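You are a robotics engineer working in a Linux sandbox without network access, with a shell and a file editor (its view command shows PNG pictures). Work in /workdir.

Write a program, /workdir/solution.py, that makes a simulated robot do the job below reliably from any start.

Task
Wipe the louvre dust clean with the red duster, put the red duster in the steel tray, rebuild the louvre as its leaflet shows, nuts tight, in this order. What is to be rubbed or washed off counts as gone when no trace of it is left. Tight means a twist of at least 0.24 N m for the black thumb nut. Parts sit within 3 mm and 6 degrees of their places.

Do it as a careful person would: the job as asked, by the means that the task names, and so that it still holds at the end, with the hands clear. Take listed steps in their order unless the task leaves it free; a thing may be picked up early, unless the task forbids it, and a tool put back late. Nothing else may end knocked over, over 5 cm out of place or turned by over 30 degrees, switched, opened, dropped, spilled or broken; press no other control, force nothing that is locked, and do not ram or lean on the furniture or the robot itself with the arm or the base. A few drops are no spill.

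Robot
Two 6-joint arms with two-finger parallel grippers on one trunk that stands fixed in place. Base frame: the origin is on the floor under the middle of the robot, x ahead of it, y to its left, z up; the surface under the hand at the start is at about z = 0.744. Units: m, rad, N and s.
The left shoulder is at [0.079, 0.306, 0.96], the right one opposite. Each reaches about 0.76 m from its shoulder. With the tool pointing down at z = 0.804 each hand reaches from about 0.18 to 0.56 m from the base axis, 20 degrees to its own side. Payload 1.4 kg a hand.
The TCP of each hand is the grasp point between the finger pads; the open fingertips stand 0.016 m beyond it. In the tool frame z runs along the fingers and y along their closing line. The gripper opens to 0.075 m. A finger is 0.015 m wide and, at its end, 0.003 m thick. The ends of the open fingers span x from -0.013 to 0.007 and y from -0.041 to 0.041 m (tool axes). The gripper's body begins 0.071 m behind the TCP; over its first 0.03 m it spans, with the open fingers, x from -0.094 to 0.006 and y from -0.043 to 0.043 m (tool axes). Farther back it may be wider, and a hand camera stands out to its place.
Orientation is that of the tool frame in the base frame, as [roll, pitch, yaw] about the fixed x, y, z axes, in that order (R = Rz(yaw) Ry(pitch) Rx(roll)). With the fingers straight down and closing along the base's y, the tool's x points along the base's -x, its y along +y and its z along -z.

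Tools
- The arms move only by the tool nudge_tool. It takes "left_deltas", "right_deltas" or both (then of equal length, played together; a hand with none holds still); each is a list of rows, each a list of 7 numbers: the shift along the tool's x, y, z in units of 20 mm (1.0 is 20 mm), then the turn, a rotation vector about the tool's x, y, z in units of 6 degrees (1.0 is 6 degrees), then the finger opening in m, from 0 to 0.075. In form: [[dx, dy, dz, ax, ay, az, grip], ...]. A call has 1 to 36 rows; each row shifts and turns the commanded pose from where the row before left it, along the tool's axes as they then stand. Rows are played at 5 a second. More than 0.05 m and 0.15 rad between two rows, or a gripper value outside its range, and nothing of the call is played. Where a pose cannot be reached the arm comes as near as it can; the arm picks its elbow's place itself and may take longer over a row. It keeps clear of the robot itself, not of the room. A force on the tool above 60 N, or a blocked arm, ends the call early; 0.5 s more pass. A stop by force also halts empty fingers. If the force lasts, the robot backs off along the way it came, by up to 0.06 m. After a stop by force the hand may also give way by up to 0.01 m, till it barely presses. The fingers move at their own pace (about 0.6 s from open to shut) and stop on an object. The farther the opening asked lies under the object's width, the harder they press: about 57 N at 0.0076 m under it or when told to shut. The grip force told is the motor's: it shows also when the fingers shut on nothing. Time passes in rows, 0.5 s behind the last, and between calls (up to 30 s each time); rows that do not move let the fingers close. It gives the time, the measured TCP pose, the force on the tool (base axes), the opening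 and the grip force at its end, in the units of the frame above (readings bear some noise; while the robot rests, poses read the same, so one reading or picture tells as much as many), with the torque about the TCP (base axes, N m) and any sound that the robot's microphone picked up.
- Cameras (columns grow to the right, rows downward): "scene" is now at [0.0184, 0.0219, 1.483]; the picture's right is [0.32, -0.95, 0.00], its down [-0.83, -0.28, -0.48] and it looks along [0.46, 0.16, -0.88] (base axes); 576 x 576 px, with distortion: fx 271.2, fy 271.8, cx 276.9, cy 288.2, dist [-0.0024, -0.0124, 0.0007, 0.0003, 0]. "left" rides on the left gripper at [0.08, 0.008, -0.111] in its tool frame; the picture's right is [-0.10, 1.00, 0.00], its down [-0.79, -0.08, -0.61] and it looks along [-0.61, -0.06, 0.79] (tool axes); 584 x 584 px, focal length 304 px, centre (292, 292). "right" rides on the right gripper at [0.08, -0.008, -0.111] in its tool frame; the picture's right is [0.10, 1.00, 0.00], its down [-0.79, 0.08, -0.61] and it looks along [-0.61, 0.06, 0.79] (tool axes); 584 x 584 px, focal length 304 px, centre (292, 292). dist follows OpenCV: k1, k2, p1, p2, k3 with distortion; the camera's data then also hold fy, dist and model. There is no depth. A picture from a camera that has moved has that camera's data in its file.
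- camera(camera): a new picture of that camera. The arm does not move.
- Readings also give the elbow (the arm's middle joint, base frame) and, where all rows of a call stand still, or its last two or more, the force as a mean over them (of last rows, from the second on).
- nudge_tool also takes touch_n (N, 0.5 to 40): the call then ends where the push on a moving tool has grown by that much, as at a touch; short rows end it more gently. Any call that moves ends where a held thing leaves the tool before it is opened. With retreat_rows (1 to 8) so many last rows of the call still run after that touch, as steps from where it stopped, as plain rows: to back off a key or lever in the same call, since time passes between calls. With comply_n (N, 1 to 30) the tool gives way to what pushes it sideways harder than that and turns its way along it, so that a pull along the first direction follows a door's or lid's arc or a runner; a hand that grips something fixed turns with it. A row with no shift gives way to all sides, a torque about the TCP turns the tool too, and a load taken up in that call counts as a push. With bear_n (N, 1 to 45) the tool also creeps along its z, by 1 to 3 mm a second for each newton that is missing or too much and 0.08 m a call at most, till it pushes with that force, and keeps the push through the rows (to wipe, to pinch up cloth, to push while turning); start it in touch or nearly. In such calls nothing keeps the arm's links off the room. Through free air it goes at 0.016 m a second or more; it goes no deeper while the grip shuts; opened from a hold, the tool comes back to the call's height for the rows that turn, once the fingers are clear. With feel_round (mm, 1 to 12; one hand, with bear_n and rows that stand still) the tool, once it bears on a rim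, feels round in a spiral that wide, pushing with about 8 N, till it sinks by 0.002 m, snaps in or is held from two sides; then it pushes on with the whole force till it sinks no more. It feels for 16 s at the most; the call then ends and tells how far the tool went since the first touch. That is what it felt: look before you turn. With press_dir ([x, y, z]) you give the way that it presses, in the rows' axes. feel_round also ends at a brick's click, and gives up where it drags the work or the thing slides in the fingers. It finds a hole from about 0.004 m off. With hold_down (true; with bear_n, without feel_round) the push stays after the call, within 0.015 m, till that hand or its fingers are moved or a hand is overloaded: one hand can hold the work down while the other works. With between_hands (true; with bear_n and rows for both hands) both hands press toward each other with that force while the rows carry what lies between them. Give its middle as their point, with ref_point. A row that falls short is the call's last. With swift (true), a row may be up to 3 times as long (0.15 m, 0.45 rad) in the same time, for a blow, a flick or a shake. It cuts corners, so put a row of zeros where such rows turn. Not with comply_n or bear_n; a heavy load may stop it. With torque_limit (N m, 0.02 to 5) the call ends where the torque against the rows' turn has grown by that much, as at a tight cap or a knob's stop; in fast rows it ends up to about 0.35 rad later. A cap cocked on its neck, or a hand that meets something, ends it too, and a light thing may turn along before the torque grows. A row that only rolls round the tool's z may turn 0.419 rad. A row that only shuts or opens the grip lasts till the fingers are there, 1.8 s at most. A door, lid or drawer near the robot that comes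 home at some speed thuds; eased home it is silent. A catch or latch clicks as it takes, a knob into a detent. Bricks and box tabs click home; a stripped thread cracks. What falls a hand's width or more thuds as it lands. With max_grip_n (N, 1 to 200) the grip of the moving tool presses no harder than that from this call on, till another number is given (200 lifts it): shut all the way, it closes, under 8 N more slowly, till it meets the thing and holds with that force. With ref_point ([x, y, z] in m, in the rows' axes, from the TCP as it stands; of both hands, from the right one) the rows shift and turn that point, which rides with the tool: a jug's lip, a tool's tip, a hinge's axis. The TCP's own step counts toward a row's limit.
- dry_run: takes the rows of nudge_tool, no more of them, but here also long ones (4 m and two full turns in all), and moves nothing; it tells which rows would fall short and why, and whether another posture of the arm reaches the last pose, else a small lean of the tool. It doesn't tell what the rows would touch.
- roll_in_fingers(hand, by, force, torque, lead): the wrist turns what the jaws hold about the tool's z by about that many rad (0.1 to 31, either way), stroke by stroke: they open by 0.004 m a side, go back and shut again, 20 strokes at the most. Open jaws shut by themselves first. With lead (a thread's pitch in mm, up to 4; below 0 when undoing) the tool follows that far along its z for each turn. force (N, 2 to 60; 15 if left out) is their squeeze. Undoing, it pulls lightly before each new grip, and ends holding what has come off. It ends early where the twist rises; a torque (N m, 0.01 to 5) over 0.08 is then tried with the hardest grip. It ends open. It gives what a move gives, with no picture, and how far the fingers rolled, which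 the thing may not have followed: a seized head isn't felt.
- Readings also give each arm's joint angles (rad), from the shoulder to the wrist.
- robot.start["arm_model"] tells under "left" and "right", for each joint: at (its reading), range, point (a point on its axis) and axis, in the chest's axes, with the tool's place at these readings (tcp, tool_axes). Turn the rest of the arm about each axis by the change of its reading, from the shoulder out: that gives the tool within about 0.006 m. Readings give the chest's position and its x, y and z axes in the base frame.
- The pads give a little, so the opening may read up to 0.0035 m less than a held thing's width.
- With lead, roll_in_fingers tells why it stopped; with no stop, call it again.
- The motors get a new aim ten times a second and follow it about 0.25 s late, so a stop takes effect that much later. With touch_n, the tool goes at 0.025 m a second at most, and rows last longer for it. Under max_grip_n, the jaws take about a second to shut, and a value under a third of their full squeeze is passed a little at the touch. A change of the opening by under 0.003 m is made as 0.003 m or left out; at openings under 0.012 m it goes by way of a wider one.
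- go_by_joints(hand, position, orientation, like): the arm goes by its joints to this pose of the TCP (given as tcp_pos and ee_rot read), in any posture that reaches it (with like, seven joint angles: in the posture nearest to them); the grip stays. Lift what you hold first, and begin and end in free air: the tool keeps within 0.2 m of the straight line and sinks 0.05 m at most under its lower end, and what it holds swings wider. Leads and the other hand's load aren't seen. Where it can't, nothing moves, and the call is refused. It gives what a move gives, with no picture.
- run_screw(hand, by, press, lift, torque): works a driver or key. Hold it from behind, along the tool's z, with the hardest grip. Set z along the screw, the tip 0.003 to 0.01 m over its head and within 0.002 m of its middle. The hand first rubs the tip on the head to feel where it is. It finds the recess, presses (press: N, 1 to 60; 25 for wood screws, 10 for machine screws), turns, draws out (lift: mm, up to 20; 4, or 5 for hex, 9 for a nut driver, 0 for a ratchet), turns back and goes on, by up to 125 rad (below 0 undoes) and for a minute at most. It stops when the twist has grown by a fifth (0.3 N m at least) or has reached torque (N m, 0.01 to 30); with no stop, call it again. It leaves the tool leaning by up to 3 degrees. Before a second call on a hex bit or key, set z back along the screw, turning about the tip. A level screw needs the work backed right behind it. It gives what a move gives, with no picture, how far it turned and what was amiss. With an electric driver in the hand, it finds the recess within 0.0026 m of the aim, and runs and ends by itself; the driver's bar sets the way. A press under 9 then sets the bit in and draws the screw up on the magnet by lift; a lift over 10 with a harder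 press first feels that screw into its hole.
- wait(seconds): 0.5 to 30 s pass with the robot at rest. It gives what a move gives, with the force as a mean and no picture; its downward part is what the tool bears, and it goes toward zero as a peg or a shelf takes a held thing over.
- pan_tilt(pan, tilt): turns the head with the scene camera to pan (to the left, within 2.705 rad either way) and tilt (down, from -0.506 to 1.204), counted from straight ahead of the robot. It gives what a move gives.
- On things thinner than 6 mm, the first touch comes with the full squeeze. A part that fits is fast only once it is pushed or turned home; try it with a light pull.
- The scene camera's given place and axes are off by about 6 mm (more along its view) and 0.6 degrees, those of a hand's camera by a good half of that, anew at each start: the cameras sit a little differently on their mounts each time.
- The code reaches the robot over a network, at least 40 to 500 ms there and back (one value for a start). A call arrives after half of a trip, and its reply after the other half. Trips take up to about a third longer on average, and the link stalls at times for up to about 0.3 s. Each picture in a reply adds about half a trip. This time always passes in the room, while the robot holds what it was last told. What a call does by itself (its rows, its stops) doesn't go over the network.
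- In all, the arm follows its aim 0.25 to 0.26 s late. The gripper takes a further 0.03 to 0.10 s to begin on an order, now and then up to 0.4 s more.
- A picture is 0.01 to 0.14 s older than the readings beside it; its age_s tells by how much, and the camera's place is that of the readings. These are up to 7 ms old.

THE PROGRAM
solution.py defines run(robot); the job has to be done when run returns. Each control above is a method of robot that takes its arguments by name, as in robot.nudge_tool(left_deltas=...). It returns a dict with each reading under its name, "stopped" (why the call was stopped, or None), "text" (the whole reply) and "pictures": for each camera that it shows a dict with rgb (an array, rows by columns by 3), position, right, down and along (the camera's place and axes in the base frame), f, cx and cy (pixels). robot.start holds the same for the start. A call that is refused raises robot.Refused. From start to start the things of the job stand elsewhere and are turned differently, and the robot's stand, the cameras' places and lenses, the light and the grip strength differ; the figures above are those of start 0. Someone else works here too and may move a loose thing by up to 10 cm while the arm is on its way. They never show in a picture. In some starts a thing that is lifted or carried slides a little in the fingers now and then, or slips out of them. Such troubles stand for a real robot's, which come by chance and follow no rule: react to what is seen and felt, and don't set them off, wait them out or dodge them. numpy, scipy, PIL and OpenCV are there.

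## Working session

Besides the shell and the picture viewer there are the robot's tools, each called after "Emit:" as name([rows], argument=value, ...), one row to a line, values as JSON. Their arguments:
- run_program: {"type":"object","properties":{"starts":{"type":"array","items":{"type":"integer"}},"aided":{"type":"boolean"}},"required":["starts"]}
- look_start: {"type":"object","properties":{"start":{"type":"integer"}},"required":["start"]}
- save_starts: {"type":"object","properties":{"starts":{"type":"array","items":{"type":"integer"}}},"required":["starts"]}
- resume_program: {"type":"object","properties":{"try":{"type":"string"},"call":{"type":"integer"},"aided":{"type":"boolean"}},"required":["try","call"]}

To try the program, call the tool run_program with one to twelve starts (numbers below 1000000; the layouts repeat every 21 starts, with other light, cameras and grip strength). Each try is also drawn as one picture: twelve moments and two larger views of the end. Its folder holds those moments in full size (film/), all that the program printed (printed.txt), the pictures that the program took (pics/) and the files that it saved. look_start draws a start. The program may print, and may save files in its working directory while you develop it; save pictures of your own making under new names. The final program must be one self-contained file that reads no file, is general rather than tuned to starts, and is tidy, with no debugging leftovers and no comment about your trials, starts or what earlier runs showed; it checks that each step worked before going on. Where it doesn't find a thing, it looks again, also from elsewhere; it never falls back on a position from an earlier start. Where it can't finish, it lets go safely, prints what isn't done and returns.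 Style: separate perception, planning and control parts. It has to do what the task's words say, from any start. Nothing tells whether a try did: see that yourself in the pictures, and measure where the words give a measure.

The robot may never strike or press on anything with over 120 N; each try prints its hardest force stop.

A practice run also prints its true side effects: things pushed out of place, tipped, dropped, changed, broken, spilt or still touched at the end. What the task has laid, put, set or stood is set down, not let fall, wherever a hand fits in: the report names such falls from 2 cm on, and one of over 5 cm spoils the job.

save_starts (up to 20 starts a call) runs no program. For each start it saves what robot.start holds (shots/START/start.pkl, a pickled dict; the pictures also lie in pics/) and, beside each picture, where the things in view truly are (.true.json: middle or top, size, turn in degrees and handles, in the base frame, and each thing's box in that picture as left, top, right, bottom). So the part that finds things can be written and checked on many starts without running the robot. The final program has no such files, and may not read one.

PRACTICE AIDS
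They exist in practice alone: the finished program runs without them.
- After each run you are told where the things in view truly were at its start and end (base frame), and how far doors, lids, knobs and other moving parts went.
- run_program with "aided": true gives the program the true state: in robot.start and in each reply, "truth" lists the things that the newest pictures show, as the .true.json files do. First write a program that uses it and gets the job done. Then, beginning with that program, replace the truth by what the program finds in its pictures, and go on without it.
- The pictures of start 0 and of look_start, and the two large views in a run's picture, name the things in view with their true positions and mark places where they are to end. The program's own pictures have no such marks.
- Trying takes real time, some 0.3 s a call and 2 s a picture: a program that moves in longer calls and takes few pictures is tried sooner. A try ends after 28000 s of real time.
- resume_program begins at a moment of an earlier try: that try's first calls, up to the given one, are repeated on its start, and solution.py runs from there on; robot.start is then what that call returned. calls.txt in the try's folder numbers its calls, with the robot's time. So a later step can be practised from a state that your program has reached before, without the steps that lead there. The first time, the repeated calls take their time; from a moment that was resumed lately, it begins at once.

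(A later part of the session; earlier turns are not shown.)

```bash
cd /workdir/dev && sed -n '/^class Box/,/^def /p' ../src/10_geometry.py ../src/20_shapes.py | head -40 && python - <<'E'
from ed import *
sub('65',('''def lookout(room,''','''def lifted(room, calibration, tool, load):
    """The pose to which a hand lifts its load: up, and out from under the robot's platform."""
    platform = room.platform
    beneath = platform.half[0] + 0.025 - apply(inv(platform.middle) @ tool, load)[:, 0].min()
    return within_reach(calibration, shifted(tool, HOVER * UP + max(beneath, 0) * platform.middle[:3, 0]))


def lookout(room,'''))
sub('85',('''        self.grasp, self.room.held, self.misfits = grasp, thing, 0
''','''        if thing.part is NUT and abs(arm.opening - NUT.size[2]) < 0.003:
            self.tip_over(grasp)
            raise Trouble("the nut stood on its rim")
        self.grasp, self.room.held, self.misfits = grasp, thing, 0
'''),
('''            arm.glide(raised(tool, HOVER), step=0.008)
        if not self.holding:
            raise Trouble(f"the fingers did not get the {thing.part.name}")
''','''            clear = lifted(self.room, arm.calibration, tool, self.load())
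            if norm((place_of(clear) - place_of(tool))[:2]) > 0.001:
                arm.glide(raised(tool, 0.035), step=0.008)
            arm.glide(clear, step=0.008)
        if not self.holding:
            raise Trouble(f"the fingers did not get the {thing.part.name}")

    def tip_over(self, grasp):
        """Pushes a nut that stands on its rim between the fingers over to the freer side."""
        arm, tool = grasp.arm, raised(grasp.tool, 0.016)
        ends = shifted(tool, np.outer([-0.03, 0.03], tool[:3, 1]))
        arm.set_fingers(grasp.grip.opening)
        arm.glide(tool)
        arm.press(ends[self.room.clearance(ends, grasp.grip.opening, [grasp.thing], table=False).argmax()], step=0.008)
        self.room.lose(grasp.thing)

    def load(self):
        """Points of the part in tool axes, as it is held and as it may sag."""
        skin = self.grasp.thing.part.skin()
        return apply(self.in_hand, np.vstack([skin, skin - self.SAG * UP]))
'''),
('''        tool = shifted(tool, seat.shown_at * self.grasp.goal[:3, 0])
        self.workplace.travel(arm, raised(tool, max(height + 0.02, 0.055)), apply(self.in_hand, part.skin() - self.SAG * UP))
''','''        tool = shifted(tool, seat.shift_to_show(place_of(inv(self.in_hand) @ arm.calibration.mount)) * self.grasp.goal[:3, 0])
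        self.workplace.travel(arm, within_reach(arm.calibration, raised(tool, max(height + 0.02, 0.055))), self.load())
'''),
('''    def holds(self, goal, place):''','''    def shift_to_show(self, eye):
        """How far along to hold the part so that a camera at this point in the part's axes sees its end stand out."""
        return self.shown_at + 0.7 * np.clip(eye[0] + self.part.size[0] / 2, 0, 0.06) * (self.part is VANE)

    def holds(self, goal, place):'''),
('''            for along in (-0.001, 0.001):
                self.swing(home, key @ pose([-BAR.size[0] / 2, 0, 0]), 0.8, along, pitch=0.7)
''','''            for end, angle, along in ((-1, 0.8, -0.001), (1, 1.6, 0), (-1, 1.2, 0.001)):
                self.swing(home, key @ pose([end * BAR.size[0] / 2, 0, 0]), angle, along, pitch=-0.7 * end)
            arm.press(home)
'''),
('Swings the part to and fro about its near end, so that its far end passes','Swings the part to and fro about one end, so that the other passes'))
E
cat job.py | head -90
```

```text
class Box:
    """A block that hangs below the middle of its top face."""

    def __init__(self, place, size):
        self.middle, self.half = place @ pose([0, 0, -size[2] / 2]), np.asarray(size) / 2

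    @classmethod
    def between(cls, u0, u1, v0, v1, z0, z1):
        return cls(pose([(u0 + u1) / 2, (v0 + v1) / 2, z1]), (u1 - u0, v1 - v0, z1 - z0))

    @classmethod
    def round_line(cls, a, b, radius):
        along = (a - b) / norm(a - b)
        axes = rot_about(2, np.arctan2(along[1], along[0])) @ rot_about(1, np.arccos(np.clip(along[2], -1, 1)))
        return cls(pose(a + radius * along, axes), (2 * radius, 2 * radius, norm(a - b) + 2 * radius))

    def grown(self, margin):
        return Box(self.middle @ pose((self.half[2] + margin) * UP), 2 * (self.half + margin))

    def local(self, points):
        return (points - place_of(self.middle)) @ self.middle[:3, :3]

    def distance(self, points):
        beyond = np.abs(self.local(points)) - self.half
        return norm(np.maximum(beyond, 0)) + np.minimum(beyond.max(-1), 0)

    def hides(self, points, eye):
        start = self.local(eye)
        way = self.local(points) - start + 1e-12
        near, far = (-self.half - start) / way, (self.half - start) / way
        enters, leaves = np.minimum(near, far).max(-1), np.maximum(near, far).min(-1)
        return (enters < leaves) & (enters < 1) & (leaves > 0)

    def corners(self):
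        return apply(self.middle, np.array(list(itertools.product((-1, 1), repeat=3))) * self.half)


class Shape:
    """A thing as the cameras see it: its edges, and the tones in which it stands out inside them."""

def before(cls,name,fn):
    f=getattr(cls,name)
    def g(self,*a,**k): fn(self,*a,**k);return f(self,*a,**k)
    setattr(cls,name,g)
_LF=[None]
wrap_method(Fit,'__init__',lambda f,r,*a,**k:_LF.__setitem__(0,f))
FT=lambda:f'fit {_LF[0].matched}/{_LF[0].seen}/{_LF[0].total} {(_LF[0].motion*SC).round(1)}'
Trouble.__init__=lambda s,*a:LOG('TROUBLE',*a)
wrap_method(Job,'do',lambda j,r,*a:r and LOG('SKIPPED',r))
before(Job,'do',lambda j,*a:checkpoint(j,j.robot,j.steps[0][0] if j.steps and a[0]!='finish' else 'finish'))
wrap_method(Workplace,'take_stock',lambda c,r,p,parts,*a:LOG('stock',' '.join(f'{t.part.name.split()[-1]}({t.place[0,3]*1000:.0f},{t.place[1,3]*1000:.0f})' for t in r),[len(c.room.all_of(P)) for P in Job.STOCK]))
before(Fitter,'pick',lambda s,g:LOG('grasp',g.arm.name,round(g.cost,2),TL(g.tool),'->',TL(g.goal@g.hold)))
wrap_method(Arm,'set_fingers',lambda a,r,*x:LOG('fingers',a.opening,a.squeeze))
_KD=[]
wrap_method(Arm,'press',lambda a,r,T,**k:(LOG(' press',(a.miss(T)*SC).round(1)[3:],a.force[2]),_KD.append((a.name,a.q,a.aimed_joints,a.force,a.moment))))
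before(Arm,'comb',lambda a,T,p,r:LOG('comb',r*1000))
wrap_method(Arm,'poise',lambda a,r,T,*x:LOG(' poise',(a.miss(T)*SC).round(1)[2:]))
wrap_method(Fitter,'carry',lambda s,r,h:LOG('held',r or 'UNSEEN',FT(),TRUE(s.workplace,s.grasp.thing.part.name,place_of(_LF[0].place)),'mine',P6(s.grasp.arm.tool@s.in_hand@pose([0,0,-s.grasp.thing.part.size[2]/2]))))
wrap_method(Fitter,'swing_onto_far_stud',lambda s,r,*a:LOG('swung',r,FT()))
wrap_method(Fitter,'work_in',lambda s,r,T,p,e:LOG('in',r,s.grasp.thing.part.name[-3:],((apply(s.grasp.arm.tool,[p])-apply(T,[p]))[0]@s.grasp.goal[:3,:3]*1000).round(1)))
wrap_method(Fitter,'is_caught',lambda s,r,*a:LOG('caught',r))
_H={}
def _slid(a,r,rep):
    j=_H.get('job');f=j and getattr(j,'fitter',None)
    if not(f and f.grasp and f.grasp.arm is a and f.in_hand is not None): return
    P=f.grasp.thing.part;c=apply(a.tool@f.in_hand,[[0,0,-P.size[2]/2]])[0]
    if _H.get('g') is not f.grasp: _H.update(g=f.grasp,p=None,lost=False)
    if not f.holding and a.opening<P.size[1] and not _H['lost']: LOG('  LOST',P.name,a.opening,(c*1000).round());_H['lost']=True
    ts=sorted([(apply(j.workplace.base,[t['centre']])[0],t) for t in rep.get('truth',[]) if P.name in t['name'] and 'centre' in t],key=lambda x:norm(x[0]-c))[:1]
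    if ts and norm(ts[0][0]-c)<0.06 and f.holding:
        p=apply(inv(a.tool),[ts[0][0]-_OFF(j.workplace)])[0];p=apply(inv(f.grasp.hold@pose()) if 0 else f.grasp.hold,[p])[0]
        if _H['p'] is None: _H['p']=p
        elif norm(p-_H['p'])>0.0035: LOG('  SLID',P.name.split()[-1],((p-_H['p'])*1000).round(),'tilt',ts[0][1].get('tilt'),'h',round(c[2]*1000));_H['p']=p
def _OFF(c):
    TRUE(c,'',0*UP) if not hasattr(c,'Fi') else 0
    return -apply(c.Fi@inv(c.base),[[0,0,0]])[0] if hasattr(c,'Fi') else 0
wrap_method(Arm,'take',_slid)
wrap_method(Fitter,'sits_right',lambda s,r,a,T,P,g,*x:LOG('sits',r,TRUE(s.workplace,P.name,place_of(g))))
wrap_method(Arm,'settle',lambda a,r,T,*x:'VERB' in globals() and LOG('  settle q',((a.q-a.calibration.joints(T))*1000).round(),'aim',((a.aimed_joints-a.calibration.joints(T))*1000).round(),'lag',(a.lag*1000).round()))
before(Arm,'drag',lambda a,T,w:LOG('drag',a.name,TL(T),w*1000))
def _far(j):
    j.workplace.find({NUT:1});n=max(j.room.all_of(NUT),key=lambda n:min(norm(place_of(n.place)-place_of(a.calibration.root)) for a in j.workplace.arms));j.fitter.take([n],[pose([*STUDS[0],0.019])]);j.fitter.put_aside()
Job.far=_far
_TW=[]
wrap_method(NutDriver,'stroke',lambda s,r,*a:_TW.append('S' if s.arm.stopped else round(float(s.arm.moment[2])*100)))
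wrap_method(NutDriver,'tighten',lambda s,r:_TW.append('T%d'%round(s.arm.moment[2]*100)))
def _rd(s,r): LOG('driven',r,s.arm.name,round((s.turning.first-s.turning.last)/DEG),TL(s.turning.tools(0.))[-20:],*_TW);_TW.clear()
wrap_method(NutDriver,'run_down',_rd)
before(Wiper,'take',lambda s,p:LOG('pinch',p.arm.name,round(p.cost,2),TL(p.tool),P6(p.cloth.place)))
wrap_method(Wiper,'wipe',lambda s,r,d:LOG('wiped',TL(s.arm.tool)))
wrap_method(Wiper,'dust_left',lambda s,r:LOG('dust left',r))
wrap_method(Cloth,'lies_in',lambda s,r,t,*x:LOG('in tray',r,(lambda l:((np.abs(l)<TRAY.size[:2]/2+0.008).all(1).mean().round(2),l.mean(0)*1000))(apply(inv(t.place),s.points)[:,:2])))
wrap_method(Workplace,'hunt',lambda s,r,ps,P,T:LOG('HUNT',P.name,P6(T),r is not None and (P6(r),r[2,:3].round(2)),TRUE(s,P.name,place_of(T if r is None else r))))
def _wrapf(name,after):
    f=globals()[name]
    def g(*a,**k):
        r=f(*a,**k);after(r,*a,**k);return r
    globals()[name]=g
_wrapf('dust_in',lambda r,p:LOG('dust',r[0].mean().round(2),r[1].sum()))
_wrapf('seated_place',lambda r,p,P,g,*a:LOG('  seen',r is not None and (untwist(inv(g)@r)*SC)[[1,5]].round(1)))
_wrapf('route',lambda r,*a:r[1]<0.003 and LOG('ROUTE GAP',round(r[1]*1000,1)))
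def run(robot):
    robot=Spy(robot)
    try:
        job=restore(robot) or Job(robot)
        if 'STEPS' in globals(): job.steps=STEPS(job.steps)
        _H['job']=job
        job.run()
        while 'GOON' in globals() and job.steps and job.workplace: LOG('SKIPPED');job.run()
        LOG('END t',robot.t,'real',round(_time.time()-_T0),'left',len(job.steps))
    except Exception: LOG(_tb.format_exc());print(_tb.format_exc()[-200:])
    dump(robot,kd=_KD)
```

```bash
cd /workdir && python dev/build.py log.py job.py "GOON=1" && python -m pyflakes solution.py 2>&1 | head -5; cd dev; head -5 t32.py; ls *.pkl | head -20; (nohup sh -c 'python t32.py n1 STRIP,VANE,BAR > /tmp/t32_n1.txt 2>&1; python t39.py "tie bar" 1 > /tmp/t39b.txt 2>&1; python t39.py strip 1 > /tmp/t39s.txt 2>&1' >/dev/null 2>&1 &)
```

```text
python3.13: No module named pyflakes
"""t32 tag parts [runs]: rerun searches on all stock pictures; hits / misses / extras against the room's lists -> /tmp/tag.pkl"""
from dv import *
import re,multiprocessing as mp
cv2.setNumThreads(1)
WANT=eval('['+sys.argv[2]+']')
ba0.pkl
ba1.pkl
nuts.pkl
```

Emit:
run_program(starts=[115,116,117,118,119,120,123,124,127,129,131,133], aided=true)

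```text
start 115: the program ran to its end; ended at 2834 s after 1207 calls; force stops 0; side effects: none; picture: runs/033_start115/film.png
truly, at the start (base frame, m): red duster middle [0.515, -0.155, 0.756], its own corners [[0.454, -0.097, 0.754], [0.47, -0.179, 0.744], [0.487, -0.244, 0.754], [0.605, -0.165, 0.747]], 43% lying open; louvre dust middle [0.554, 0.144, 0.779], turned -104.0 degrees; steel tray top [0.344, -0.277, 0.747], turned -90.0 degrees; washed vane middle [0.455, 0.492, 0.764], turned -99.0 degrees; washed vane middle [0.452, 0.467, 0.764], turned -99.0 degrees; washed vane middle [0.448, 0.441, 0.764], turned -99.0 degrees; washed vane middle [0.444, 0.415, 0.764], turned -99.0 degrees; washed vane middle [0.44, 0.39, 0.764], turned -99.0 degrees; washed vane middle [0.364, -0.058, 0.764], turned -102.0 degrees; washed vane middle [0.359, -0.083, 0.764], turned -102.0 degrees; washed vane middle [0.353, -0.109, 0.764], turned -102.0 degrees; washed vane middle [0.348, -0.134, 0.764], turned -102.0 degrees; tie bar middle [0.657, 0.202, 0.751], turned -103.0 degrees; trim strip middle [0.59, 0.633, 0.758], turned -11.0 degrees; trim strip middle [0.579, 0.574, 0.758], turned -11.0 degrees; black thumb nut middle [0.443, 0.192, 0.749], turned 83.0 degrees
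truly, at the end (base frame, m): red duster middle [0.346, -0.293, 0.761], its own corners [[0.265, -0.233, 0.749], [0.315, -0.312, 0.749], [0.311, -0.287, 0.747], [0.425, -0.264, 0.751]], 32% lying open; steel tray top [0.344, -0.277, 0.747], turned -90.0 degrees; washed vane middle [0.453, 0.285, 0.766], turned -104.0 degrees; washed vane middle [0.446, 0.258, 0.766], turned -104.0 degrees; washed vane middle [0.439, 0.231, 0.766], turned -104.0 degrees; washed vane middle [0.432, 0.203, 0.766], turned -104.0 degrees; washed vane middle [0.425, 0.176, 0.766], turned -104.0 degrees; washed vane middle [0.419, 0.148, 0.767], turned -104.0 degrees; washed vane middle [0.411, 0.121, 0.766], turned -104.0 degrees; washed vane middle [0.405, 0.094, 0.766], turned -104.0 degrees; washed vane middle [0.399, 0.067, 0.766], turned -104.0 degrees; tie bar middle [0.386, 0.185, 0.787], turned 76.0 degrees; trim strip middle [0.339, 0.196, 0.784], turned -104.0 degrees; trim strip middle [0.509, 0.155, 0.782], turned -104.0 degrees; black thumb nut middle [0.545, 0.299, 0.791], turned 87.0 degrees; black thumb nut middle [0.369, 0.169, 0.749], turned -135.0 degrees

start 116: the program ran to its end; ended at 1395 s after 712 calls; force stops 0; side effects: none; picture: runs/033_start116/film.png
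truly, at the start (base frame, m): red duster middle [0.577, -0.028, 0.764], its own corners [[0.589, 0.031, 0.754], [0.53, 0.031, 0.746], [0.564, -0.08, 0.747], [0.64, 0.017, 0.749]], 27% lying open; louvre dust middle [0.521, 0.237, 0.782], turned -95.0 degrees; steel tray top [0.318, -0.22, 0.749], turned -91.0 degrees; washed vane middle [0.406, 0.577, 0.766], turned -93.0 degrees; washed vane middle [0.405, 0.551, 0.766], turned -93.0 degrees; washed vane middle [0.404, 0.525, 0.766], turned -93.0 degrees; washed vane middle [0.402, 0.499, 0.766], turned -93.0 degrees; washed vane middle [0.401, 0.473, 0.766], turned -93.0 degrees; washed vane middle [0.322, 0.018, 0.766], turned -93.0 degrees; washed vane middle [0.321, -0.008, 0.766], turned -93.0 degrees; washed vane middle [0.32, -0.034, 0.766], turned -93.0 degrees; washed vane middle [0.318, -0.059, 0.766], turned -93.0 degrees; tie bar middle [0.656, 0.35, 0.753], turned 81.0 degrees; trim strip middle [0.474, 0.682, 0.76], turned -5.0 degrees; trim strip middle [0.469, 0.622, 0.76], turned -5.0 degrees; black thumb nut middle [0.379, 0.261, 0.752], turned 121.0 degrees
truly, at the end (base frame, m): red duster middle [0.301, -0.22, 0.763], its own corners [[0.339, -0.198, 0.756], [0.314, -0.185, 0.75], [0.353, -0.187, 0.75], [0.337, -0.216, 0.752]], 24% lying open; steel tray top [0.318, -0.22, 0.749], turned -91.0 degrees; washed vane middle [0.396, 0.331, 0.768], turned -95.0 degrees; washed vane middle [0.398, 0.359, 0.768], turned -95.0 degrees; washed vane middle [0.393, 0.304, 0.768], turned -95.0 degrees; washed vane middle [0.391, 0.276, 0.768], turned -95.0 degrees; washed vane middle [0.389, 0.248, 0.768], turned -95.0 degrees; washed vane middle [0.387, 0.22, 0.768], turned -95.0 degrees; washed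 vane middle [0.384, 0.192, 0.768], turned -95.0 degrees; washed vane middle [0.382, 0.165, 0.768], turned -95.0 degrees; washed vane middle [0.38, 0.137, 0.768], turned -95.0 degrees; tie bar middle [0.388, 0.249, 0.782], turned -95.0 degrees; trim strip middle [0.476, 0.242, 0.784], turned -95.0 degrees; trim strip middle [0.301, 0.256, 0.784], turned -95.0 degrees; black thumb nut middle [0.487, 0.388, 0.794], turned 133.0 degrees; black thumb nut middle [0.463, 0.093, 0.794], turned 35.0 degrees

start 117: the program ran to its end; ended at 1796 s after 839 calls; force stops 0; side effects: none; picture: runs/033_start117/film.png
truly, at the start (base frame, m): red duster middle [0.709, -0.142, 0.751], its own corners [[0.623, -0.098, 0.769], [0.692, -0.176, 0.74], [0.661, -0.212, 0.736], [0.731, -0.139, 0.736]], 27% lying open; louvre dust middle [0.599, 0.079, 0.772], turned -79.0 degrees; steel tray top [0.547, -0.408, 0.739], turned -88.0 degrees; washed vane middle [0.419, 0.367, 0.756], turned -91.0 degrees; washed vane middle [0.419, 0.341, 0.756], turned -91.0 degrees; washed vane middle [0.418, 0.315, 0.756], turned -91.0 degrees; washed vane middle [0.418, 0.289, 0.756], turned -91.0 degrees; washed vane middle [0.418, 0.263, 0.756], turned -91.0 degrees; washed vane middle [0.474, -0.19, 0.756], turned -73.0 degrees; washed vane middle [0.482, -0.215, 0.756], turned -73.0 degrees; washed vane middle [0.489, -0.24, 0.756], turned -73.0 degrees; washed vane middle [0.497, -0.265, 0.756], turned -73.0 degrees; tie bar middle [0.68, 0.174, 0.743], turned 116.0 degrees; trim strip middle [0.434, 0.521, 0.75], turned 9.0 degrees; trim strip middle [0.444, 0.462, 0.75], turned 9.0 degrees; black thumb nut middle [0.472, 0.021, 0.741], turned 100.0 degrees
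truly, at the end (base frame, m): red duster middle [0.552, -0.408, 0.755], its own corners [[0.521, -0.417, 0.74], [0.532, -0.432, 0.743], [0.548, -0.421, 0.74], [0.592, -0.358, 0.742]], 22% lying open; steel tray top [0.547, -0.406, 0.739], turned -88.0 degrees; washed vane middle [0.446, 0.162, 0.758], turned -79.0 degrees; washed vane middle [0.451, 0.135, 0.758], turned -79.0 degrees; washed vane middle [0.469, 0.052, 0.758], turned -79.0 degrees; washed vane middle [0.457, 0.107, 0.758], turned -79.0 degrees; washed vane middle [0.464, 0.08, 0.758], turned -79.0 degrees; washed vane middle [0.474, 0.025, 0.758], turned -79.0 degrees; washed vane middle [0.478, -0.003, 0.758], turned -79.0 degrees; washed vane middle [0.484, -0.03, 0.758], turned -79.0 degrees; washed vane middle [0.491, -0.057, 0.758], turned -79.0 degrees; tie bar middle [0.469, 0.053, 0.772], turned 101.0 degrees; trim strip middle [0.383, 0.035, 0.774], turned -79.0 degrees; trim strip middle [0.555, 0.069, 0.774], turned -79.0 degrees; black thumb nut middle [0.583, -0.076, 0.783], turned 109.0 degrees; black thumb nut middle [0.353, 0.181, 0.783], turned -90.0 degrees

start 118: the program ran to its end; ended at 2086 s after 968 calls; force stops 0; side effects: none; picture: runs/033_start118/film.png
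truly, at the start (base frame, m): red duster middle [0.49, -0.432, 0.762], its own corners [[0.479, -0.394, 0.741], [0.42, -0.403, 0.746], [0.492, -0.489, 0.746], [0.521, -0.402, 0.748]], 22% lying open; louvre dust middle [0.479, -0.126, 0.777], turned -99.0 degrees; steel tray top [0.308, -0.564, 0.745], turned -80.0 degrees; washed vane middle [0.343, 0.228, 0.761], turned -96.0 degrees; washed vane middle [0.34, 0.202, 0.761], turned -96.0 degrees; washed vane middle [0.337, 0.176, 0.761], turned -96.0 degrees; washed vane middle [0.334, 0.151, 0.761], turned -96.0 degrees; washed vane middle [0.331, 0.125, 0.761], turned -96.0 degrees; washed vane middle [0.26, -0.325, 0.761], turned -101.0 degrees; washed vane middle [0.255, -0.35, 0.761], turned -101.0 degrees; washed vane middle [0.251, -0.376, 0.761], turned -101.0 degrees; washed vane middle [0.246, -0.401, 0.761], turned -101.0 degrees; tie bar middle [0.561, -0.162, 0.749], turned -99.0 degrees; trim strip middle [0.456, 0.33, 0.756], turned -5.0 degrees; trim strip middle [0.451, 0.27, 0.756], turned -5.0 degrees; black thumb nut middle [0.537, 0.423, 0.747], turned -156.0 degrees
truly, at the end (base frame, m): red duster middle [0.315, -0.57, 0.763], its own corners [[0.312, -0.532, 0.745], [0.249, -0.521, 0.749], [0.29, -0.608, 0.749], [0.348, -0.557, 0.749]], 21% lying open; steel tray top [0.308, -0.564, 0.745], turned -80.0 degrees; washed vane middle [0.365, 0.005, 0.763], turned -99.0 degrees; washed vane middle [0.361, -0.023, 0.763], turned -99.0 degrees; washed vane middle [0.357, -0.051, 0.763], turned -99.0 degrees; washed vane middle [0.351, -0.078, 0.764], turned -99.0 degrees; washed vane middle [0.349, -0.106, 0.763], turned -99.0 degrees; washed vane middle [0.344, -0.134, 0.763], turned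 -99.0 degrees; washed vane middle [0.34, -0.162, 0.763], turned -99.0 degrees; washed vane middle [0.336, -0.189, 0.763], turned -99.0 degrees; washed vane middle [0.332, -0.217, 0.764], turned -99.0 degrees; tie bar middle [0.349, -0.106, 0.778], turned -99.0 degrees; trim strip middle [0.261, -0.092, 0.78], turned -99.0 degrees; trim strip middle [0.435, -0.119, 0.78], turned -99.0 degrees; black thumb nut middle [0.284, 0.054, 0.789], turned 173.0 degrees; black thumb nut middle [0.457, 0.027, 0.789], turned 166.0 degrees

start 119: the program ran to its end; ended at 1465 s after 658 calls; force stops 0; side effects: none; picture: runs/033_start119/film.png
truly, at the start (base frame, m): red duster middle [0.599, 0.096, 0.765], its own corners [[0.571, 0.127, 0.748], [0.526, 0.045, 0.747], [0.642, 0.025, 0.747], [0.65, 0.137, 0.748]], 32% lying open; louvre dust middle [0.508, 0.348, 0.783], turned -86.0 degrees; steel tray top [0.389, -0.114, 0.75], turned -72.0 degrees; washed vane middle [0.303, 0.661, 0.767], turned -83.0 degrees; washed vane middle [0.306, 0.635, 0.767], turned -83.0 degrees; washed vane middle [0.309, 0.609, 0.767], turned -83.0 degrees; washed vane middle [0.312, 0.584, 0.767], turned -83.0 degrees; washed vane middle [0.315, 0.558, 0.767], turned -83.0 degrees; washed vane middle [0.352, 0.096, 0.767], turned -87.0 degrees; washed vane middle [0.353, 0.07, 0.767], turned -87.0 degrees; washed vane middle [0.354, 0.044, 0.767], turned -87.0 degrees; washed vane middle [0.356, 0.018, 0.767], turned -87.0 degrees; tie bar middle [0.569, 0.301, 0.754], turned -89.0 degrees; trim strip middle [0.395, 0.781, 0.761], turned 4.0 degrees; trim strip middle [0.399, 0.721, 0.761], turned 4.0 degrees; black thumb nut middle [0.366, 0.421, 0.753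], turned -70.0 degrees
truly, at the end (base frame, m): red duster middle [0.4, -0.114, 0.767], its own corners [[0.372, -0.086, 0.754], [0.335, -0.078, 0.751], [0.417, -0.156, 0.752], [0.438, -0.145, 0.751]], 27% lying open; steel tray top [0.389, -0.114, 0.75], turned -72.0 degrees; washed vane middle [0.371, 0.423, 0.769], turned -86.0 degrees; washed vane middle [0.369, 0.451, 0.769], turned -86.0 degrees; washed vane middle [0.373, 0.395, 0.769], turned -86.0 degrees; washed vane middle [0.375, 0.367, 0.769], turned -86.0 degrees; washed vane middle [0.377, 0.339, 0.769], turned -86.0 degrees; washed vane middle [0.379, 0.311, 0.769], turned -86.0 degrees; washed vane middle [0.38, 0.283, 0.769], turned -86.0 degrees; washed vane middle [0.382, 0.255, 0.769], turned -86.0 degrees; washed vane middle [0.384, 0.227, 0.769], turned -86.0 degrees; tie bar middle [0.376, 0.34, 0.783], turned -86.0 degrees; trim strip middle [0.288, 0.334, 0.785], turned 94.0 degrees; trim strip middle [0.463, 0.346, 0.785], turned 94.0 degrees; black thumb nut middle [0.473, 0.197, 0.795], turned -110.0 degrees; black thumb nut middle [0.299, 0.185, 0.795], turned 37.0 degrees

start 120: the program ran to its end; ended at 1738 s after 724 calls; force stops 0; side effects: none; picture: runs/033_start120/film.png
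truly, at the start (base frame, m): red duster middle [0.576, -0.249, 0.751], its own corners [[0.498, -0.22, 0.75], [0.544, -0.289, 0.739], [0.586, -0.342, 0.749], [0.663, -0.223, 0.743]], 43% lying open; louvre dust middle [0.493, 0.041, 0.775], turned -80.0 degrees; steel tray top [0.495, -0.445, 0.742], turned -98.0 degrees; washed vane middle [0.289, 0.339, 0.759], turned -83.0 degrees; washed vane middle [0.292, 0.313, 0.759], turned -83.0 degrees; washed vane middle [0.295, 0.287, 0.759], turned -83.0 degrees; washed vane middle [0.298, 0.261, 0.759], turned -83.0 degrees; washed vane middle [0.302, 0.235, 0.759], turned -83.0 degrees; washed vane middle [0.372, -0.215, 0.759], turned -87.0 degrees; washed vane middle [0.373, -0.241, 0.759], turned -87.0 degrees; washed vane middle [0.375, -0.267, 0.759], turned -87.0 degrees; washed vane middle [0.376, -0.293, 0.759], turned -87.0 degrees; tie bar middle [0.602, 0.007, 0.746], turned -87.0 degrees; trim strip middle [0.338, 0.461, 0.753], turned 10.0 degrees; trim strip middle [0.348, 0.402, 0.753], turned 10.0 degrees; black thumb nut middle [0.446, 0.553, 0.745], turned 157.0 degrees
truly, at the end (base frame, m): red duster middle [0.496, -0.436, 0.756], its own corners [[0.432, -0.404, 0.743], [0.419, -0.403, 0.743], [0.503, -0.42, 0.743], [0.578, -0.439, 0.751]], 25% lying open; steel tray top [0.495, -0.445, 0.742], turned -98.0 degrees; washed vane middle [0.349, 0.102, 0.761], turned -81.0 degrees; washed vane middle [0.344, 0.129, 0.761], turned -80.0 degrees; washed vane middle [0.353, 0.074, 0.761], turned -81.0 degrees; washed vane middle [0.358, 0.047, 0.761], turned -81.0 degrees; washed vane middle [0.362, 0.018, 0.761], turned -81.0 degrees; washed vane middle [0.366, -0.009, 0.761], turned -80.0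 degrees; washed vane middle [0.371, -0.037, 0.761], turned -80.0 degrees; washed vane middle [0.375, -0.064, 0.761], turned -80.0 degrees; washed vane middle [0.38, -0.092, 0.761], turned -80.0 degrees; tie bar middle [0.363, 0.018, 0.775], turned -81.0 degrees; trim strip middle [0.449, 0.033, 0.777], turned -80.0 degrees; trim strip middle [0.275, 0.005, 0.777], turned -81.0 degrees; black thumb nut middle [0.473, -0.113, 0.787], turned 48.0 degrees; black thumb nut middle [0.3, -0.142, 0.787], turned 50.0 degrees

start 123: the program ran to its end; ended at 1507 s after 729 calls; force stops 0; side effects: none; picture: runs/033_start123/film.png
truly, at the start (base frame, m): red duster middle [0.616, -0.228, 0.756], its own corners [[0.695, -0.256, 0.748], [0.601, -0.295, 0.745], [0.63, -0.303, 0.746], [0.685, -0.233, 0.751]], 33% lying open; louvre dust middle [0.468, 0.055, 0.781], turned -79.0 degrees; steel tray top [0.516, -0.437, 0.748], turned -85.0 degrees; washed vane middle [0.307, 0.353, 0.765], turned -74.0 degrees; washed vane middle [0.315, 0.328, 0.765], turned -74.0 degrees; washed vane middle [0.322, 0.303, 0.765], turned -74.0 degrees; washed vane middle [0.329, 0.278, 0.765], turned -74.0 degrees; washed vane middle [0.336, 0.253, 0.765], turned -74.0 degrees; washed vane middle [0.36, -0.208, 0.765], turned -79.0 degrees; washed vane middle [0.365, -0.233, 0.765], turned -79.0 degrees; washed vane middle [0.37, -0.259, 0.765], turned -79.0 degrees; washed vane middle [0.375, -0.284, 0.765], turned -79.0 degrees; tie bar middle [0.56, 0.04, 0.752], turned 119.0 degrees; trim strip middle [0.323, 0.518, 0.759], turned 23.0 degrees; trim strip middle [0.346, 0.462, 0.759], turned 23.0 degrees; black thumb nut middle [0.295, 0.048, 0.751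], turned 170.0 degrees
truly, at the end (base frame, m): red duster middle [0.517, -0.432, 0.763], its own corners [[0.58, -0.487, 0.749], [0.493, -0.429, 0.749], [0.515, -0.502, 0.749], [0.597, -0.44, 0.749]], 26% lying open; steel tray top [0.516, -0.437, 0.748], turned -85.0 degrees; washed vane middle [0.316, 0.138, 0.767], turned -79.0 degrees; washed vane middle [0.322, 0.111, 0.767], turned -79.0 degrees; washed vane middle [0.326, 0.083, 0.767], turned -79.0 degrees; washed vane middle [0.333, 0.056, 0.767], turned -79.0 degrees; washed vane middle [0.338, 0.029, 0.767], turned -79.0 degrees; washed vane middle [0.342, 0.0, 0.767], turned -79.0 degrees; washed vane middle [0.348, -0.027, 0.767], turned -79.0 degrees; washed vane middle [0.354, -0.054, 0.767], turned -79.0 degrees; washed vane middle [0.36, -0.081, 0.767], turned -79.0 degrees; tie bar middle [0.338, 0.027, 0.781], turned 101.0 degrees; trim strip middle [0.252, 0.01, 0.783], turned -79.0 degrees; trim strip middle [0.424, 0.046, 0.783], turned -79.0 degrees; black thumb nut middle [0.223, 0.156, 0.793], turned 171.0 degrees; black thumb nut middle [0.394, 0.191, 0.793], turned -14.0 degrees

start 124: the program ran to its end; ended at 1562 s after 731 calls; force stops 0; side effects: none; picture: runs/033_start124/film.png
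truly, at the start (base frame, m): red duster middle [0.576, 0.027, 0.745], its own corners [[0.504, 0.051, 0.736], [0.484, -0.009, 0.733], [0.534, -0.027, 0.732], [0.598, 0.059, 0.732]], 35% lying open; louvre dust middle [0.476, 0.282, 0.767], turned -87.0 degrees; steel tray top [0.402, -0.204, 0.735], turned -95.0 degrees; washed vane middle [0.302, 0.601, 0.752], turned -87.0 degrees; washed vane middle [0.304, 0.575, 0.752], turned -87.0 degrees; washed vane middle [0.305, 0.549, 0.752], turned -87.0 degrees; washed vane middle [0.306, 0.523, 0.752], turned -87.0 degrees; washed vane middle [0.307, 0.497, 0.752], turned -87.0 degrees; washed vane middle [0.309, 0.042, 0.752], turned -94.0 degrees; washed vane middle [0.307, 0.016, 0.752], turned -94.0 degrees; washed vane middle [0.305, -0.01, 0.752], turned -94.0 degrees; washed vane middle [0.303, -0.035, 0.752], turned -94.0 degrees; tie bar middle [0.555, 0.228, 0.739], turned -92.0 degrees; trim strip middle [0.433, 0.754, 0.746], turned 15.0 degrees; trim strip middle [0.449, 0.696, 0.746], turned 15.0 degrees; black thumb nut middle [0.495, 0.559, 0.737], turned -74.0 degrees
truly, at the end (base frame, m): red duster middle [0.425, -0.186, 0.751], its own corners [[0.456, -0.154, 0.738], [0.352, -0.153, 0.739], [0.397, -0.196, 0.737], [0.413, -0.211, 0.736]], 25% lying open; steel tray top [0.402, -0.204, 0.735], turned -95.0 degrees; washed vane middle [0.337, 0.388, 0.754], turned -87.0 degrees; washed vane middle [0.34, 0.36, 0.754], turned -87.0 degrees; washed vane middle [0.341, 0.331, 0.754], turned -87.0 degrees; washed vane middle [0.342, 0.304, 0.754], turned -87.0 degrees; washed vane middle [0.343, 0.276, 0.754], turned -87.0 degrees; washed vane middle [0.345, 0.248, 0.754], turned -87.0 degrees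; washed vane middle [0.346, 0.22, 0.754], turned -87.0 degrees; washed vane middle [0.347, 0.192, 0.754], turned -87.0 degrees; washed vane middle [0.349, 0.164, 0.754], turned -87.0 degrees; tie bar middle [0.343, 0.277, 0.768], turned -87.0 degrees; trim strip middle [0.255, 0.271, 0.77], turned -87.0 degrees; trim strip middle [0.43, 0.28, 0.77], turned -87.0 degrees; black thumb nut middle [0.437, 0.132, 0.779], turned -149.0 degrees; black thumb nut middle [0.248, 0.419, 0.779], turned -66.0 degrees

start 127: the program ran to its end; ended at 1769 s after 775 calls; force stops 0; side effects: none; picture: runs/033_start127/film.png
truly, at the start (base frame, m): red duster middle [0.685, 0.098, 0.742], its own corners [[0.643, 0.043, 0.739], [0.676, 0.103, 0.766], [0.673, 0.021, 0.742], [0.683, 0.042, 0.735]], 32% lying open; louvre dust middle [0.542, 0.354, 0.768], turned -79.0 degrees; steel tray top [0.553, -0.125, 0.735], turned -79.0 degrees; washed vane middle [0.331, 0.639, 0.752], turned -81.0 degrees; washed vane middle [0.335, 0.613, 0.752], turned -81.0 degrees; washed vane middle [0.339, 0.588, 0.752], turned -81.0 degrees; washed vane middle [0.343, 0.562, 0.752], turned -81.0 degrees; washed vane middle [0.348, 0.536, 0.752], turned -81.0 degrees; washed vane middle [0.422, 0.084, 0.752], turned -78.0 degrees; washed vane middle [0.427, 0.059, 0.752], turned -78.0 degrees; washed vane middle [0.433, 0.034, 0.752], turned -78.0 degrees; washed vane middle [0.438, 0.008, 0.752], turned -78.0 degrees; tie bar middle [0.609, 0.365, 0.739], turned -82.0 degrees; trim strip middle [0.464, 0.775, 0.746], turned 28.0 degrees; black thumb nut middle [0.4, 0.3, 0.738], turned -63.0 degrees; black thumb nut middle [0.413, 0.377, 0.738], turned 164.0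 degrees
truly, at the end (base frame, m): red duster middle [0.568, -0.115, 0.747], its own corners [[0.522, -0.154, 0.74], [0.563, -0.11, 0.76], [0.536, -0.174, 0.75], [0.562, -0.163, 0.74]], 28% lying open; steel tray top [0.553, -0.125, 0.735], turned -79.0 degrees; washed vane middle [0.39, 0.438, 0.754], turned -79.0 degrees; washed vane middle [0.397, 0.41, 0.754], turned -79.0 degrees; washed vane middle [0.402, 0.383, 0.754], turned -79.0 degrees; washed vane middle [0.413, 0.328, 0.754], turned -79.0 degrees; washed vane middle [0.408, 0.356, 0.754], turned -79.0 degrees; washed vane middle [0.418, 0.301, 0.754], turned -79.0 degrees; washed vane middle [0.424, 0.273, 0.754], turned -79.0 degrees; washed vane middle [0.429, 0.246, 0.754], turned -79.0 degrees; washed vane middle [0.435, 0.219, 0.754], turned -79.0 degrees; tie bar middle [0.412, 0.329, 0.768], turned 101.0 degrees; trim strip middle [0.326, 0.31, 0.77], turned -79.0 degrees; trim strip middle [0.498, 0.345, 0.77], turned -78.0 degrees; black thumb nut middle [0.527, 0.2, 0.78], turned -103.0 degrees; black thumb nut middle [0.469, 0.49, 0.78], turned -176.0 degrees

start 129: the program ran to its end; ended at 1469 s after 672 calls; force stops 0; side effects: none; picture: runs/033_start129/film.png
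truly, at the start (base frame, m): red duster middle [0.584, -0.137, 0.752], its own corners [[0.556, -0.087, 0.735], [0.531, -0.121, 0.736], [0.544, -0.148, 0.74], [0.638, -0.158, 0.738]], 32% lying open; louvre dust middle [0.538, 0.184, 0.771], turned -100.0 degrees; steel tray top [0.366, -0.254, 0.738], turned -96.0 degrees; washed vane middle [0.454, 0.519, 0.755], turned -99.0 degrees; washed vane middle [0.45, 0.493, 0.755], turned -99.0 degrees; washed vane middle [0.446, 0.468, 0.755], turned -99.0 degrees; washed vane middle [0.442, 0.442, 0.755], turned -99.0 degrees; washed vane middle [0.437, 0.416, 0.755], turned -99.0 degrees; washed vane middle [0.334, -0.007, 0.755], turned -96.0 degrees; washed vane middle [0.331, -0.033, 0.755], turned -96.0 degrees; washed vane middle [0.329, -0.058, 0.755], turned -96.0 degrees; washed vane middle [0.326, -0.084, 0.755], turned -96.0 degrees; tie bar middle [0.591, 0.113, 0.742], turned -108.0 degrees; trim strip middle [0.529, 0.632, 0.749], turned -18.0 degrees; trim strip middle [0.51, 0.575, 0.749], turned -18.0 degrees; black thumb nut middle [0.639, 0.458, 0.741], turned -106.0 degrees
truly, at the end (base frame, m): red duster middle [0.39, -0.258, 0.754], its own corners [[0.384, -0.202, 0.74], [0.361, -0.223, 0.739], [0.378, -0.243, 0.74], [0.446, -0.274, 0.775]], 30% lying open; steel tray top [0.366, -0.254, 0.738], turned -96.0 degrees; washed vane middle [0.424, 0.291, 0.757], turned -100.0 degrees; washed vane middle [0.429, 0.318, 0.757], turned -100.0 degrees; washed vane middle [0.419, 0.263, 0.757], turned -100.0 degrees; washed vane middle [0.414, 0.236, 0.757], turned -100.0 degrees; washed vane middle [0.409, 0.208, 0.757], turned -100.0 degrees; washed vane middle [0.404, 0.181, 0.757], turned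 -100.0 degrees; washed vane middle [0.398, 0.153, 0.757], turned -100.0 degrees; washed vane middle [0.393, 0.125, 0.757], turned -100.0 degrees; washed vane middle [0.388, 0.098, 0.757], turned -100.0 degrees; tie bar middle [0.408, 0.209, 0.771], turned -100.0 degrees; trim strip middle [0.321, 0.223, 0.773], turned -100.0 degrees; trim strip middle [0.494, 0.191, 0.773], turned -100.0 degrees; black thumb nut middle [0.348, 0.369, 0.783], turned -111.0 degrees; black thumb nut middle [0.295, 0.078, 0.783], turned -47.0 degrees

start 131: the program ran to its end; ended at 1875 s after 849 calls; force stops 0; side effects: none; picture: runs/033_start131/film.png
truly, at the start (base frame, m): red duster middle [0.548, 0.13, 0.76], its own corners [[0.467, 0.152, 0.758], [0.519, 0.087, 0.748], [0.565, 0.037, 0.758], [0.633, 0.162, 0.751]], 43% lying open; louvre dust middle [0.443, 0.412, 0.784], turned -76.0 degrees; steel tray top [0.415, -0.033, 0.751], turned -86.0 degrees; washed vane middle [0.236, 0.689, 0.768], turned -77.0 degrees; washed vane middle [0.242, 0.663, 0.768], turned -77.0 degrees; washed vane middle [0.248, 0.638, 0.768], turned -77.0 degrees; washed vane middle [0.253, 0.613, 0.768], turned -77.0 degrees; washed vane middle [0.259, 0.587, 0.768], turned -77.0 degrees; washed vane middle [0.363, 0.174, 0.768], turned -68.0 degrees; washed vane middle [0.372, 0.15, 0.768], turned -68.0 degrees; washed vane middle [0.382, 0.126, 0.768], turned -68.0 degrees; washed vane middle [0.392, 0.102, 0.768], turned -68.0 degrees; tie bar middle [0.581, 0.385, 0.755], turned -78.0 degrees; trim strip middle [0.246, 0.857, 0.762], turned 0.0 degrees; trim strip middle [0.246, 0.797, 0.762], turned 0.0 degrees; black thumb nut middle [0.406, 0.701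, 0.753], turned -48.0 degrees
truly, at the end (base frame, m): red duster middle [0.42, -0.03, 0.769], its own corners [[0.397, 0.032, 0.779], [0.368, -0.016, 0.757], [0.437, -0.077, 0.76], [0.436, -0.027, 0.752]], 28% lying open; steel tray top [0.415, -0.033, 0.751], turned -86.0 degrees; washed vane middle [0.287, 0.489, 0.77], turned -76.0 degrees; washed vane middle [0.295, 0.461, 0.77], turned -76.0 degrees; washed vane middle [0.301, 0.434, 0.77], turned -76.0 degrees; washed vane middle [0.308, 0.407, 0.77], turned -76.0 degrees; washed vane middle [0.315, 0.381, 0.77], turned -76.0 degrees; washed vane middle [0.321, 0.353, 0.77], turned -76.0 degrees; washed vane middle [0.328, 0.326, 0.77], turned -76.0 degrees; washed vane middle [0.335, 0.298, 0.77], turned -76.0 degrees; washed vane middle [0.342, 0.271, 0.77], turned -76.0 degrees; tie bar middle [0.314, 0.379, 0.784], turned 104.0 degrees; trim strip middle [0.229, 0.36, 0.786], turned -76.0 degrees; trim strip middle [0.398, 0.401, 0.786], turned -76.0 degrees; black thumb nut middle [0.264, 0.215, 0.795], turned -151.0 degrees; black thumb nut middle [0.434, 0.257, 0.795], turned -55.0 degrees

start 133: the program ran to its end; ended at 1394 s after 696 calls; force stops 0; side effects: none; picture: runs/033_start133/film.png
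truly, at the start (base frame, m): red duster middle [0.56, -0.194, 0.756], its own corners [[0.51, -0.157, 0.739], [0.542, -0.217, 0.738], [0.604, -0.255, 0.738], [0.603, -0.162, 0.745]], 30% lying open; louvre dust middle [0.465, 0.074, 0.774], turned -77.0 degrees; steel tray top [0.492, -0.428, 0.741], turned -88.0 degrees; washed vane middle [0.221, 0.337, 0.758], turned -74.0 degrees; washed vane middle [0.228, 0.312, 0.758], turned -74.0 degrees; washed vane middle [0.235, 0.287, 0.758], turned -74.0 degrees; washed vane middle [0.242, 0.262, 0.758], turned -74.0 degrees; washed vane middle [0.25, 0.237, 0.758], turned -74.0 degrees; washed vane middle [0.377, -0.178, 0.758], turned -64.0 degrees; washed vane middle [0.388, -0.202, 0.758], turned -64.0 degrees; washed vane middle [0.399, -0.225, 0.758], turned -64.0 degrees; washed vane middle [0.411, -0.248, 0.758], turned -64.0 degrees; tie bar middle [0.577, 0.134, 0.745], turned 96.0 degrees; trim strip middle [0.286, 0.515, 0.752], turned 11.0 degrees; trim strip middle [0.298, 0.456, 0.752], turned 11.0 degrees; black thumb nut middle [0.405, 0.39, 0.744], turned 20.0 degrees
truly, at the end (base frame, m): red duster middle [0.501, -0.42, 0.757], its own corners [[0.477, -0.385, 0.743], [0.451, -0.381, 0.747], [0.523, -0.476, 0.742], [0.56, -0.402, 0.744]], 28% lying open; steel tray top [0.492, -0.428, 0.741], turned -88.0 degrees; washed vane middle [0.309, 0.152, 0.76], turned -77.0 degrees; washed vane middle [0.316, 0.124, 0.76], turned -77.0 degrees; washed vane middle [0.322, 0.097, 0.76], turned -77.0 degrees; washed vane middle [0.33, 0.07, 0.76], turned -77.0 degrees; washed vane middle [0.336, 0.043, 0.76], turned -77.0 degrees; washed vane middle [0.343, 0.016, 0.76], turned -77.0 degrees;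 washed vane middle [0.349, -0.011, 0.76], turned -77.0 degrees; washed vane middle [0.355, -0.039, 0.76], turned -77.0 degrees; washed vane middle [0.361, -0.066, 0.76], turned -77.0 degrees; tie bar middle [0.337, 0.042, 0.774], turned 103.0 degrees; trim strip middle [0.422, 0.063, 0.776], turned -77.0 degrees; trim strip middle [0.251, 0.023, 0.776], turned -77.0 degrees; black thumb nut middle [0.455, -0.081, 0.786], turned -56.0 degrees; black thumb nut middle [0.387, 0.207, 0.786], turned -71.0 degrees
```

```bash
cd /workdir && cp -r runs/033_* keep/; ./sm 033 | sed -E 's/ (v[2-9]|parts|tray|reach|off)@[0-9]+//g' | cut -c1-1500; cat /tmp/t32_n1.txt | cut -c1-400 | tail -8; ls /tmp/*.pkl -t | head -8
```

```text
033_start115 opening@49 v1@69 bar@313 <320 MOVED bar [217 81] by [6 -2> <391 HUNT tie bar [0 0 8 90] Fals> <391 !tie bar unseen> <403 HUNT tie bar [0 0 8 90] Fals> <430 !tie bar nogo> <552 SKIPPED tie bar nogo> finish@552 <562 SKIPPED> s1@582 s2@622 <659 !strip nogo> n1@692 n2@749 n3@809 <816 !fingers did not get nut> <824 HUNT nut [162.7 287.7 -23 30> <829 drag left [175.1 392.3 -14.4> n4@897 <925 HUNT nut [0 0 0 90] False ['> <931 HUNT nut [130 0 0 90] False> <937 HUNT nut [-0 470 0 0] False> <943 HUNT nut [-0 300 0 0] False> <949 HUNT nut [240 470 0 90] Fals> <955 HUNT nut [260 220 0 90] Fals> <961 HUNT nut [260 -0 0 90] False> <968 HUNT nut [260 -250 0 90] Fal> <974 HUNT nut [-0 -300 0 0] False> <980 HUNT nut [30 -470 0 0] False> <980 !no nut is to be found> <986 !nohand nut> <992 HUNT nut [70.4 171.2 -22.8 0> <1020 HUNT nut [0 0 0 90] False ['> <1026 HUNT nut [130 0 0 90] False> <1032 HUNT nut [-0 470 0 0] False> <1038 HUNT nut [-0 300 0 0] False> <1044 HUNT nut [240 470 0 90] Fals> <1050 HUNT nut [260 220 0 90] Fals> <1056 HUNT nut [260 -0 0 90] False>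 <1063 HUNT nut [260 -250 0 90] Fal> <1069 HUNT nut [-0 -300 0 0] False> <1075 HUNT nut [30 -470 0 0] False> <1075 !no nut is to be found> <1081 !nohand nut> <1087 HUNT nut [70.6 169.3 -22.7 -> <1115 HUNT nut [0 0 0 90] False ['> <1121 HUNT nut [130 0 0 90] False> <1127 HUNT nut [-0 470 0 0] False> <1133 HUNT nut [-0 300 0 0] False> <1139 HUNT nut [240 470 0 90] Fals> <1145 HUNT nut [260 220 0 90] Fals> <1151 HUNT nut [260

033_start116 opening@48 v1@68 bar@300 s1@331 s2@363 n1@391 n2@450 <457 !fingers did not get nut> <465 HUNT nut [189.6 186.8 -22.6> n3@529 n4@591 <611 !nut nogo> finish@711 <712 END t 1395.1 real 1646 left> 

033_start117 <18 drag right [209.2 -242.2 -22> <57 MOVED nut [7 -26] by [-1 -8> <77 !duster does not lie inside> opening@94 v1@142 bar@402 <437 !tie bar nogo> s1@509 s2@545 n1@576 n2@630 n3@710 n4@767 <808 HUNT nut [-87.5 -148.5 19 0> finish@838 <839 END t 1795.4 real 2220 left> 

033_start118 opening@64 v1@66 <249 MOVED vane [-56 -279] by [-> <249 MOVED vane [-57 -304] by [-> bar@326 <372 HUNT tie bar [0 0 8 90] (arr> <372 !tie bar unseen> <384 HUNT tie bar [0 0 8 90] (arr> <410 !tie bar nogo> <468 ROUTE GAP -32.5> <474 held UNSEEN fit 57/163/220 [> <474 drag left [175.7 301 68.4] y> <484 held UNSEEN fit 49/163/220 [> <500 ROUTE GAP -28.0> <504 drag left [168 304.3 79.1] y> <518 held UNSEEN fit 47/98/220 [0> <534 ROUTE GAP -34.3> <540 held UNSEEN fit 73/178/220 [> <540 drag left [164.7 304.3 73.8]> <551 held UNSEEN fit 39/172/220 [> <567 ROUTE GAP -33.9> <571 drag left [165.6 304.2 80.6]> <599 ROUTE GAP -33.1> <605 held UNSEEN fit 79/173/220 [> <605 drag left [162.2 304.9 73.2]> <616 held UNSEEN fit 49/170/220 [> <632 ROUTE GAP -32.2> <636 drag left [174.4 300.3 74 ]> <646 MOVED strip [-41 -29] by [-> s1@648 s2@686 n1@714 n2@779 n3@845 n4@903 <935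 HUNT nut [-87.5 -148.5 19 0> finish@967 <968 END t 2086.0 real 2580 left> 

033_start119 opening@47 v1@85 bar@313 s1@343 s2@374 n1@401 n2@462 n3@523 n4@582 <608 !nut nogo> finish@657 <658 END t 1464.7 real 1603 left> 

033_start120 opening@48 v1@78 <86 LOST vane 0.0 [-18 327 44]> <86 !fingers did not get vane> bar@323 s1@364 s2@394 n1@424 n2@478 <503 !nut nogo> n3@589 n4@652 finish@723 <724 END t 1737.8 real 1854 left> 

033_start123 opening@48 v1@96 bar@330 s1@367 s2@396 <430 !strip nogo> n1@452 n2@510 n3@585 n4@642 finish@728 <729 END t 1506.7 real 1821 left> 

033_start124 opening@46 v1@84 <145 MOVED vane [-24 213] by [-0> bar@317 s1@353 s2@381 n1@415 n2@480 <507 !nut nogo> n3@594 n4@653 finish@730 <731 END t 1562.3 real 1756 left> 

033_start127 opening@49 v1@87 <163 !nohand vane> bar@329 s1@367 s2@408 n1@452 n2@514 n3@574 <601 !nut nogo> n4@706 finish@774 <775 END t 1768.5 real 2031 left> 

033_start129 opening@42 v1@80 bar@306 s1@351 s2@384 n1@427 n2@491 n3@550 n4@607 <610 drag left [246.1 368.1 -17 ]> finish@671 <672 END t 1468.6 real 1576 left> 

033_start131 opening@46 v1@84 bar@323 <360 HUNT tie bar [0 0 8 90] (arr> <360 !tie bar unseen> <372 HUNT tie bar [0 0 8 90] (arr> s1@405 <451 HUNT strip [87.5 0 6 90 ] (a> <451 !strip unseen> <463 HUNT strip [87.5 0 6 90 ] (a> s2@497 <528 ROUTE GAP 1.7> <553 !left hand finds no place to> <601 SKIPPED left hand finds no p> finish@601 <602 SKIPPED> n1@602 n2@662 n3@722 n4@779 <800 !nut nogo> finish@848 <849 END t 1874.9 real 1972 left> 

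033_start133 opening@61 v1@81 bar@327 s1@359 s2@389 n1@429 n2@492 n3@556 <609 REFUSED go_by_joints it foun> n4@613 finish@694 <695 END t 1394.2 real 1676 left> 

/tmp/n1.pkl
/tmp/new.pkl
/tmp/new2.pkl
/tmp/old.pkl
/tmp/new3.pkl
/tmp/old2.pkl
/tmp/R.pkl
```

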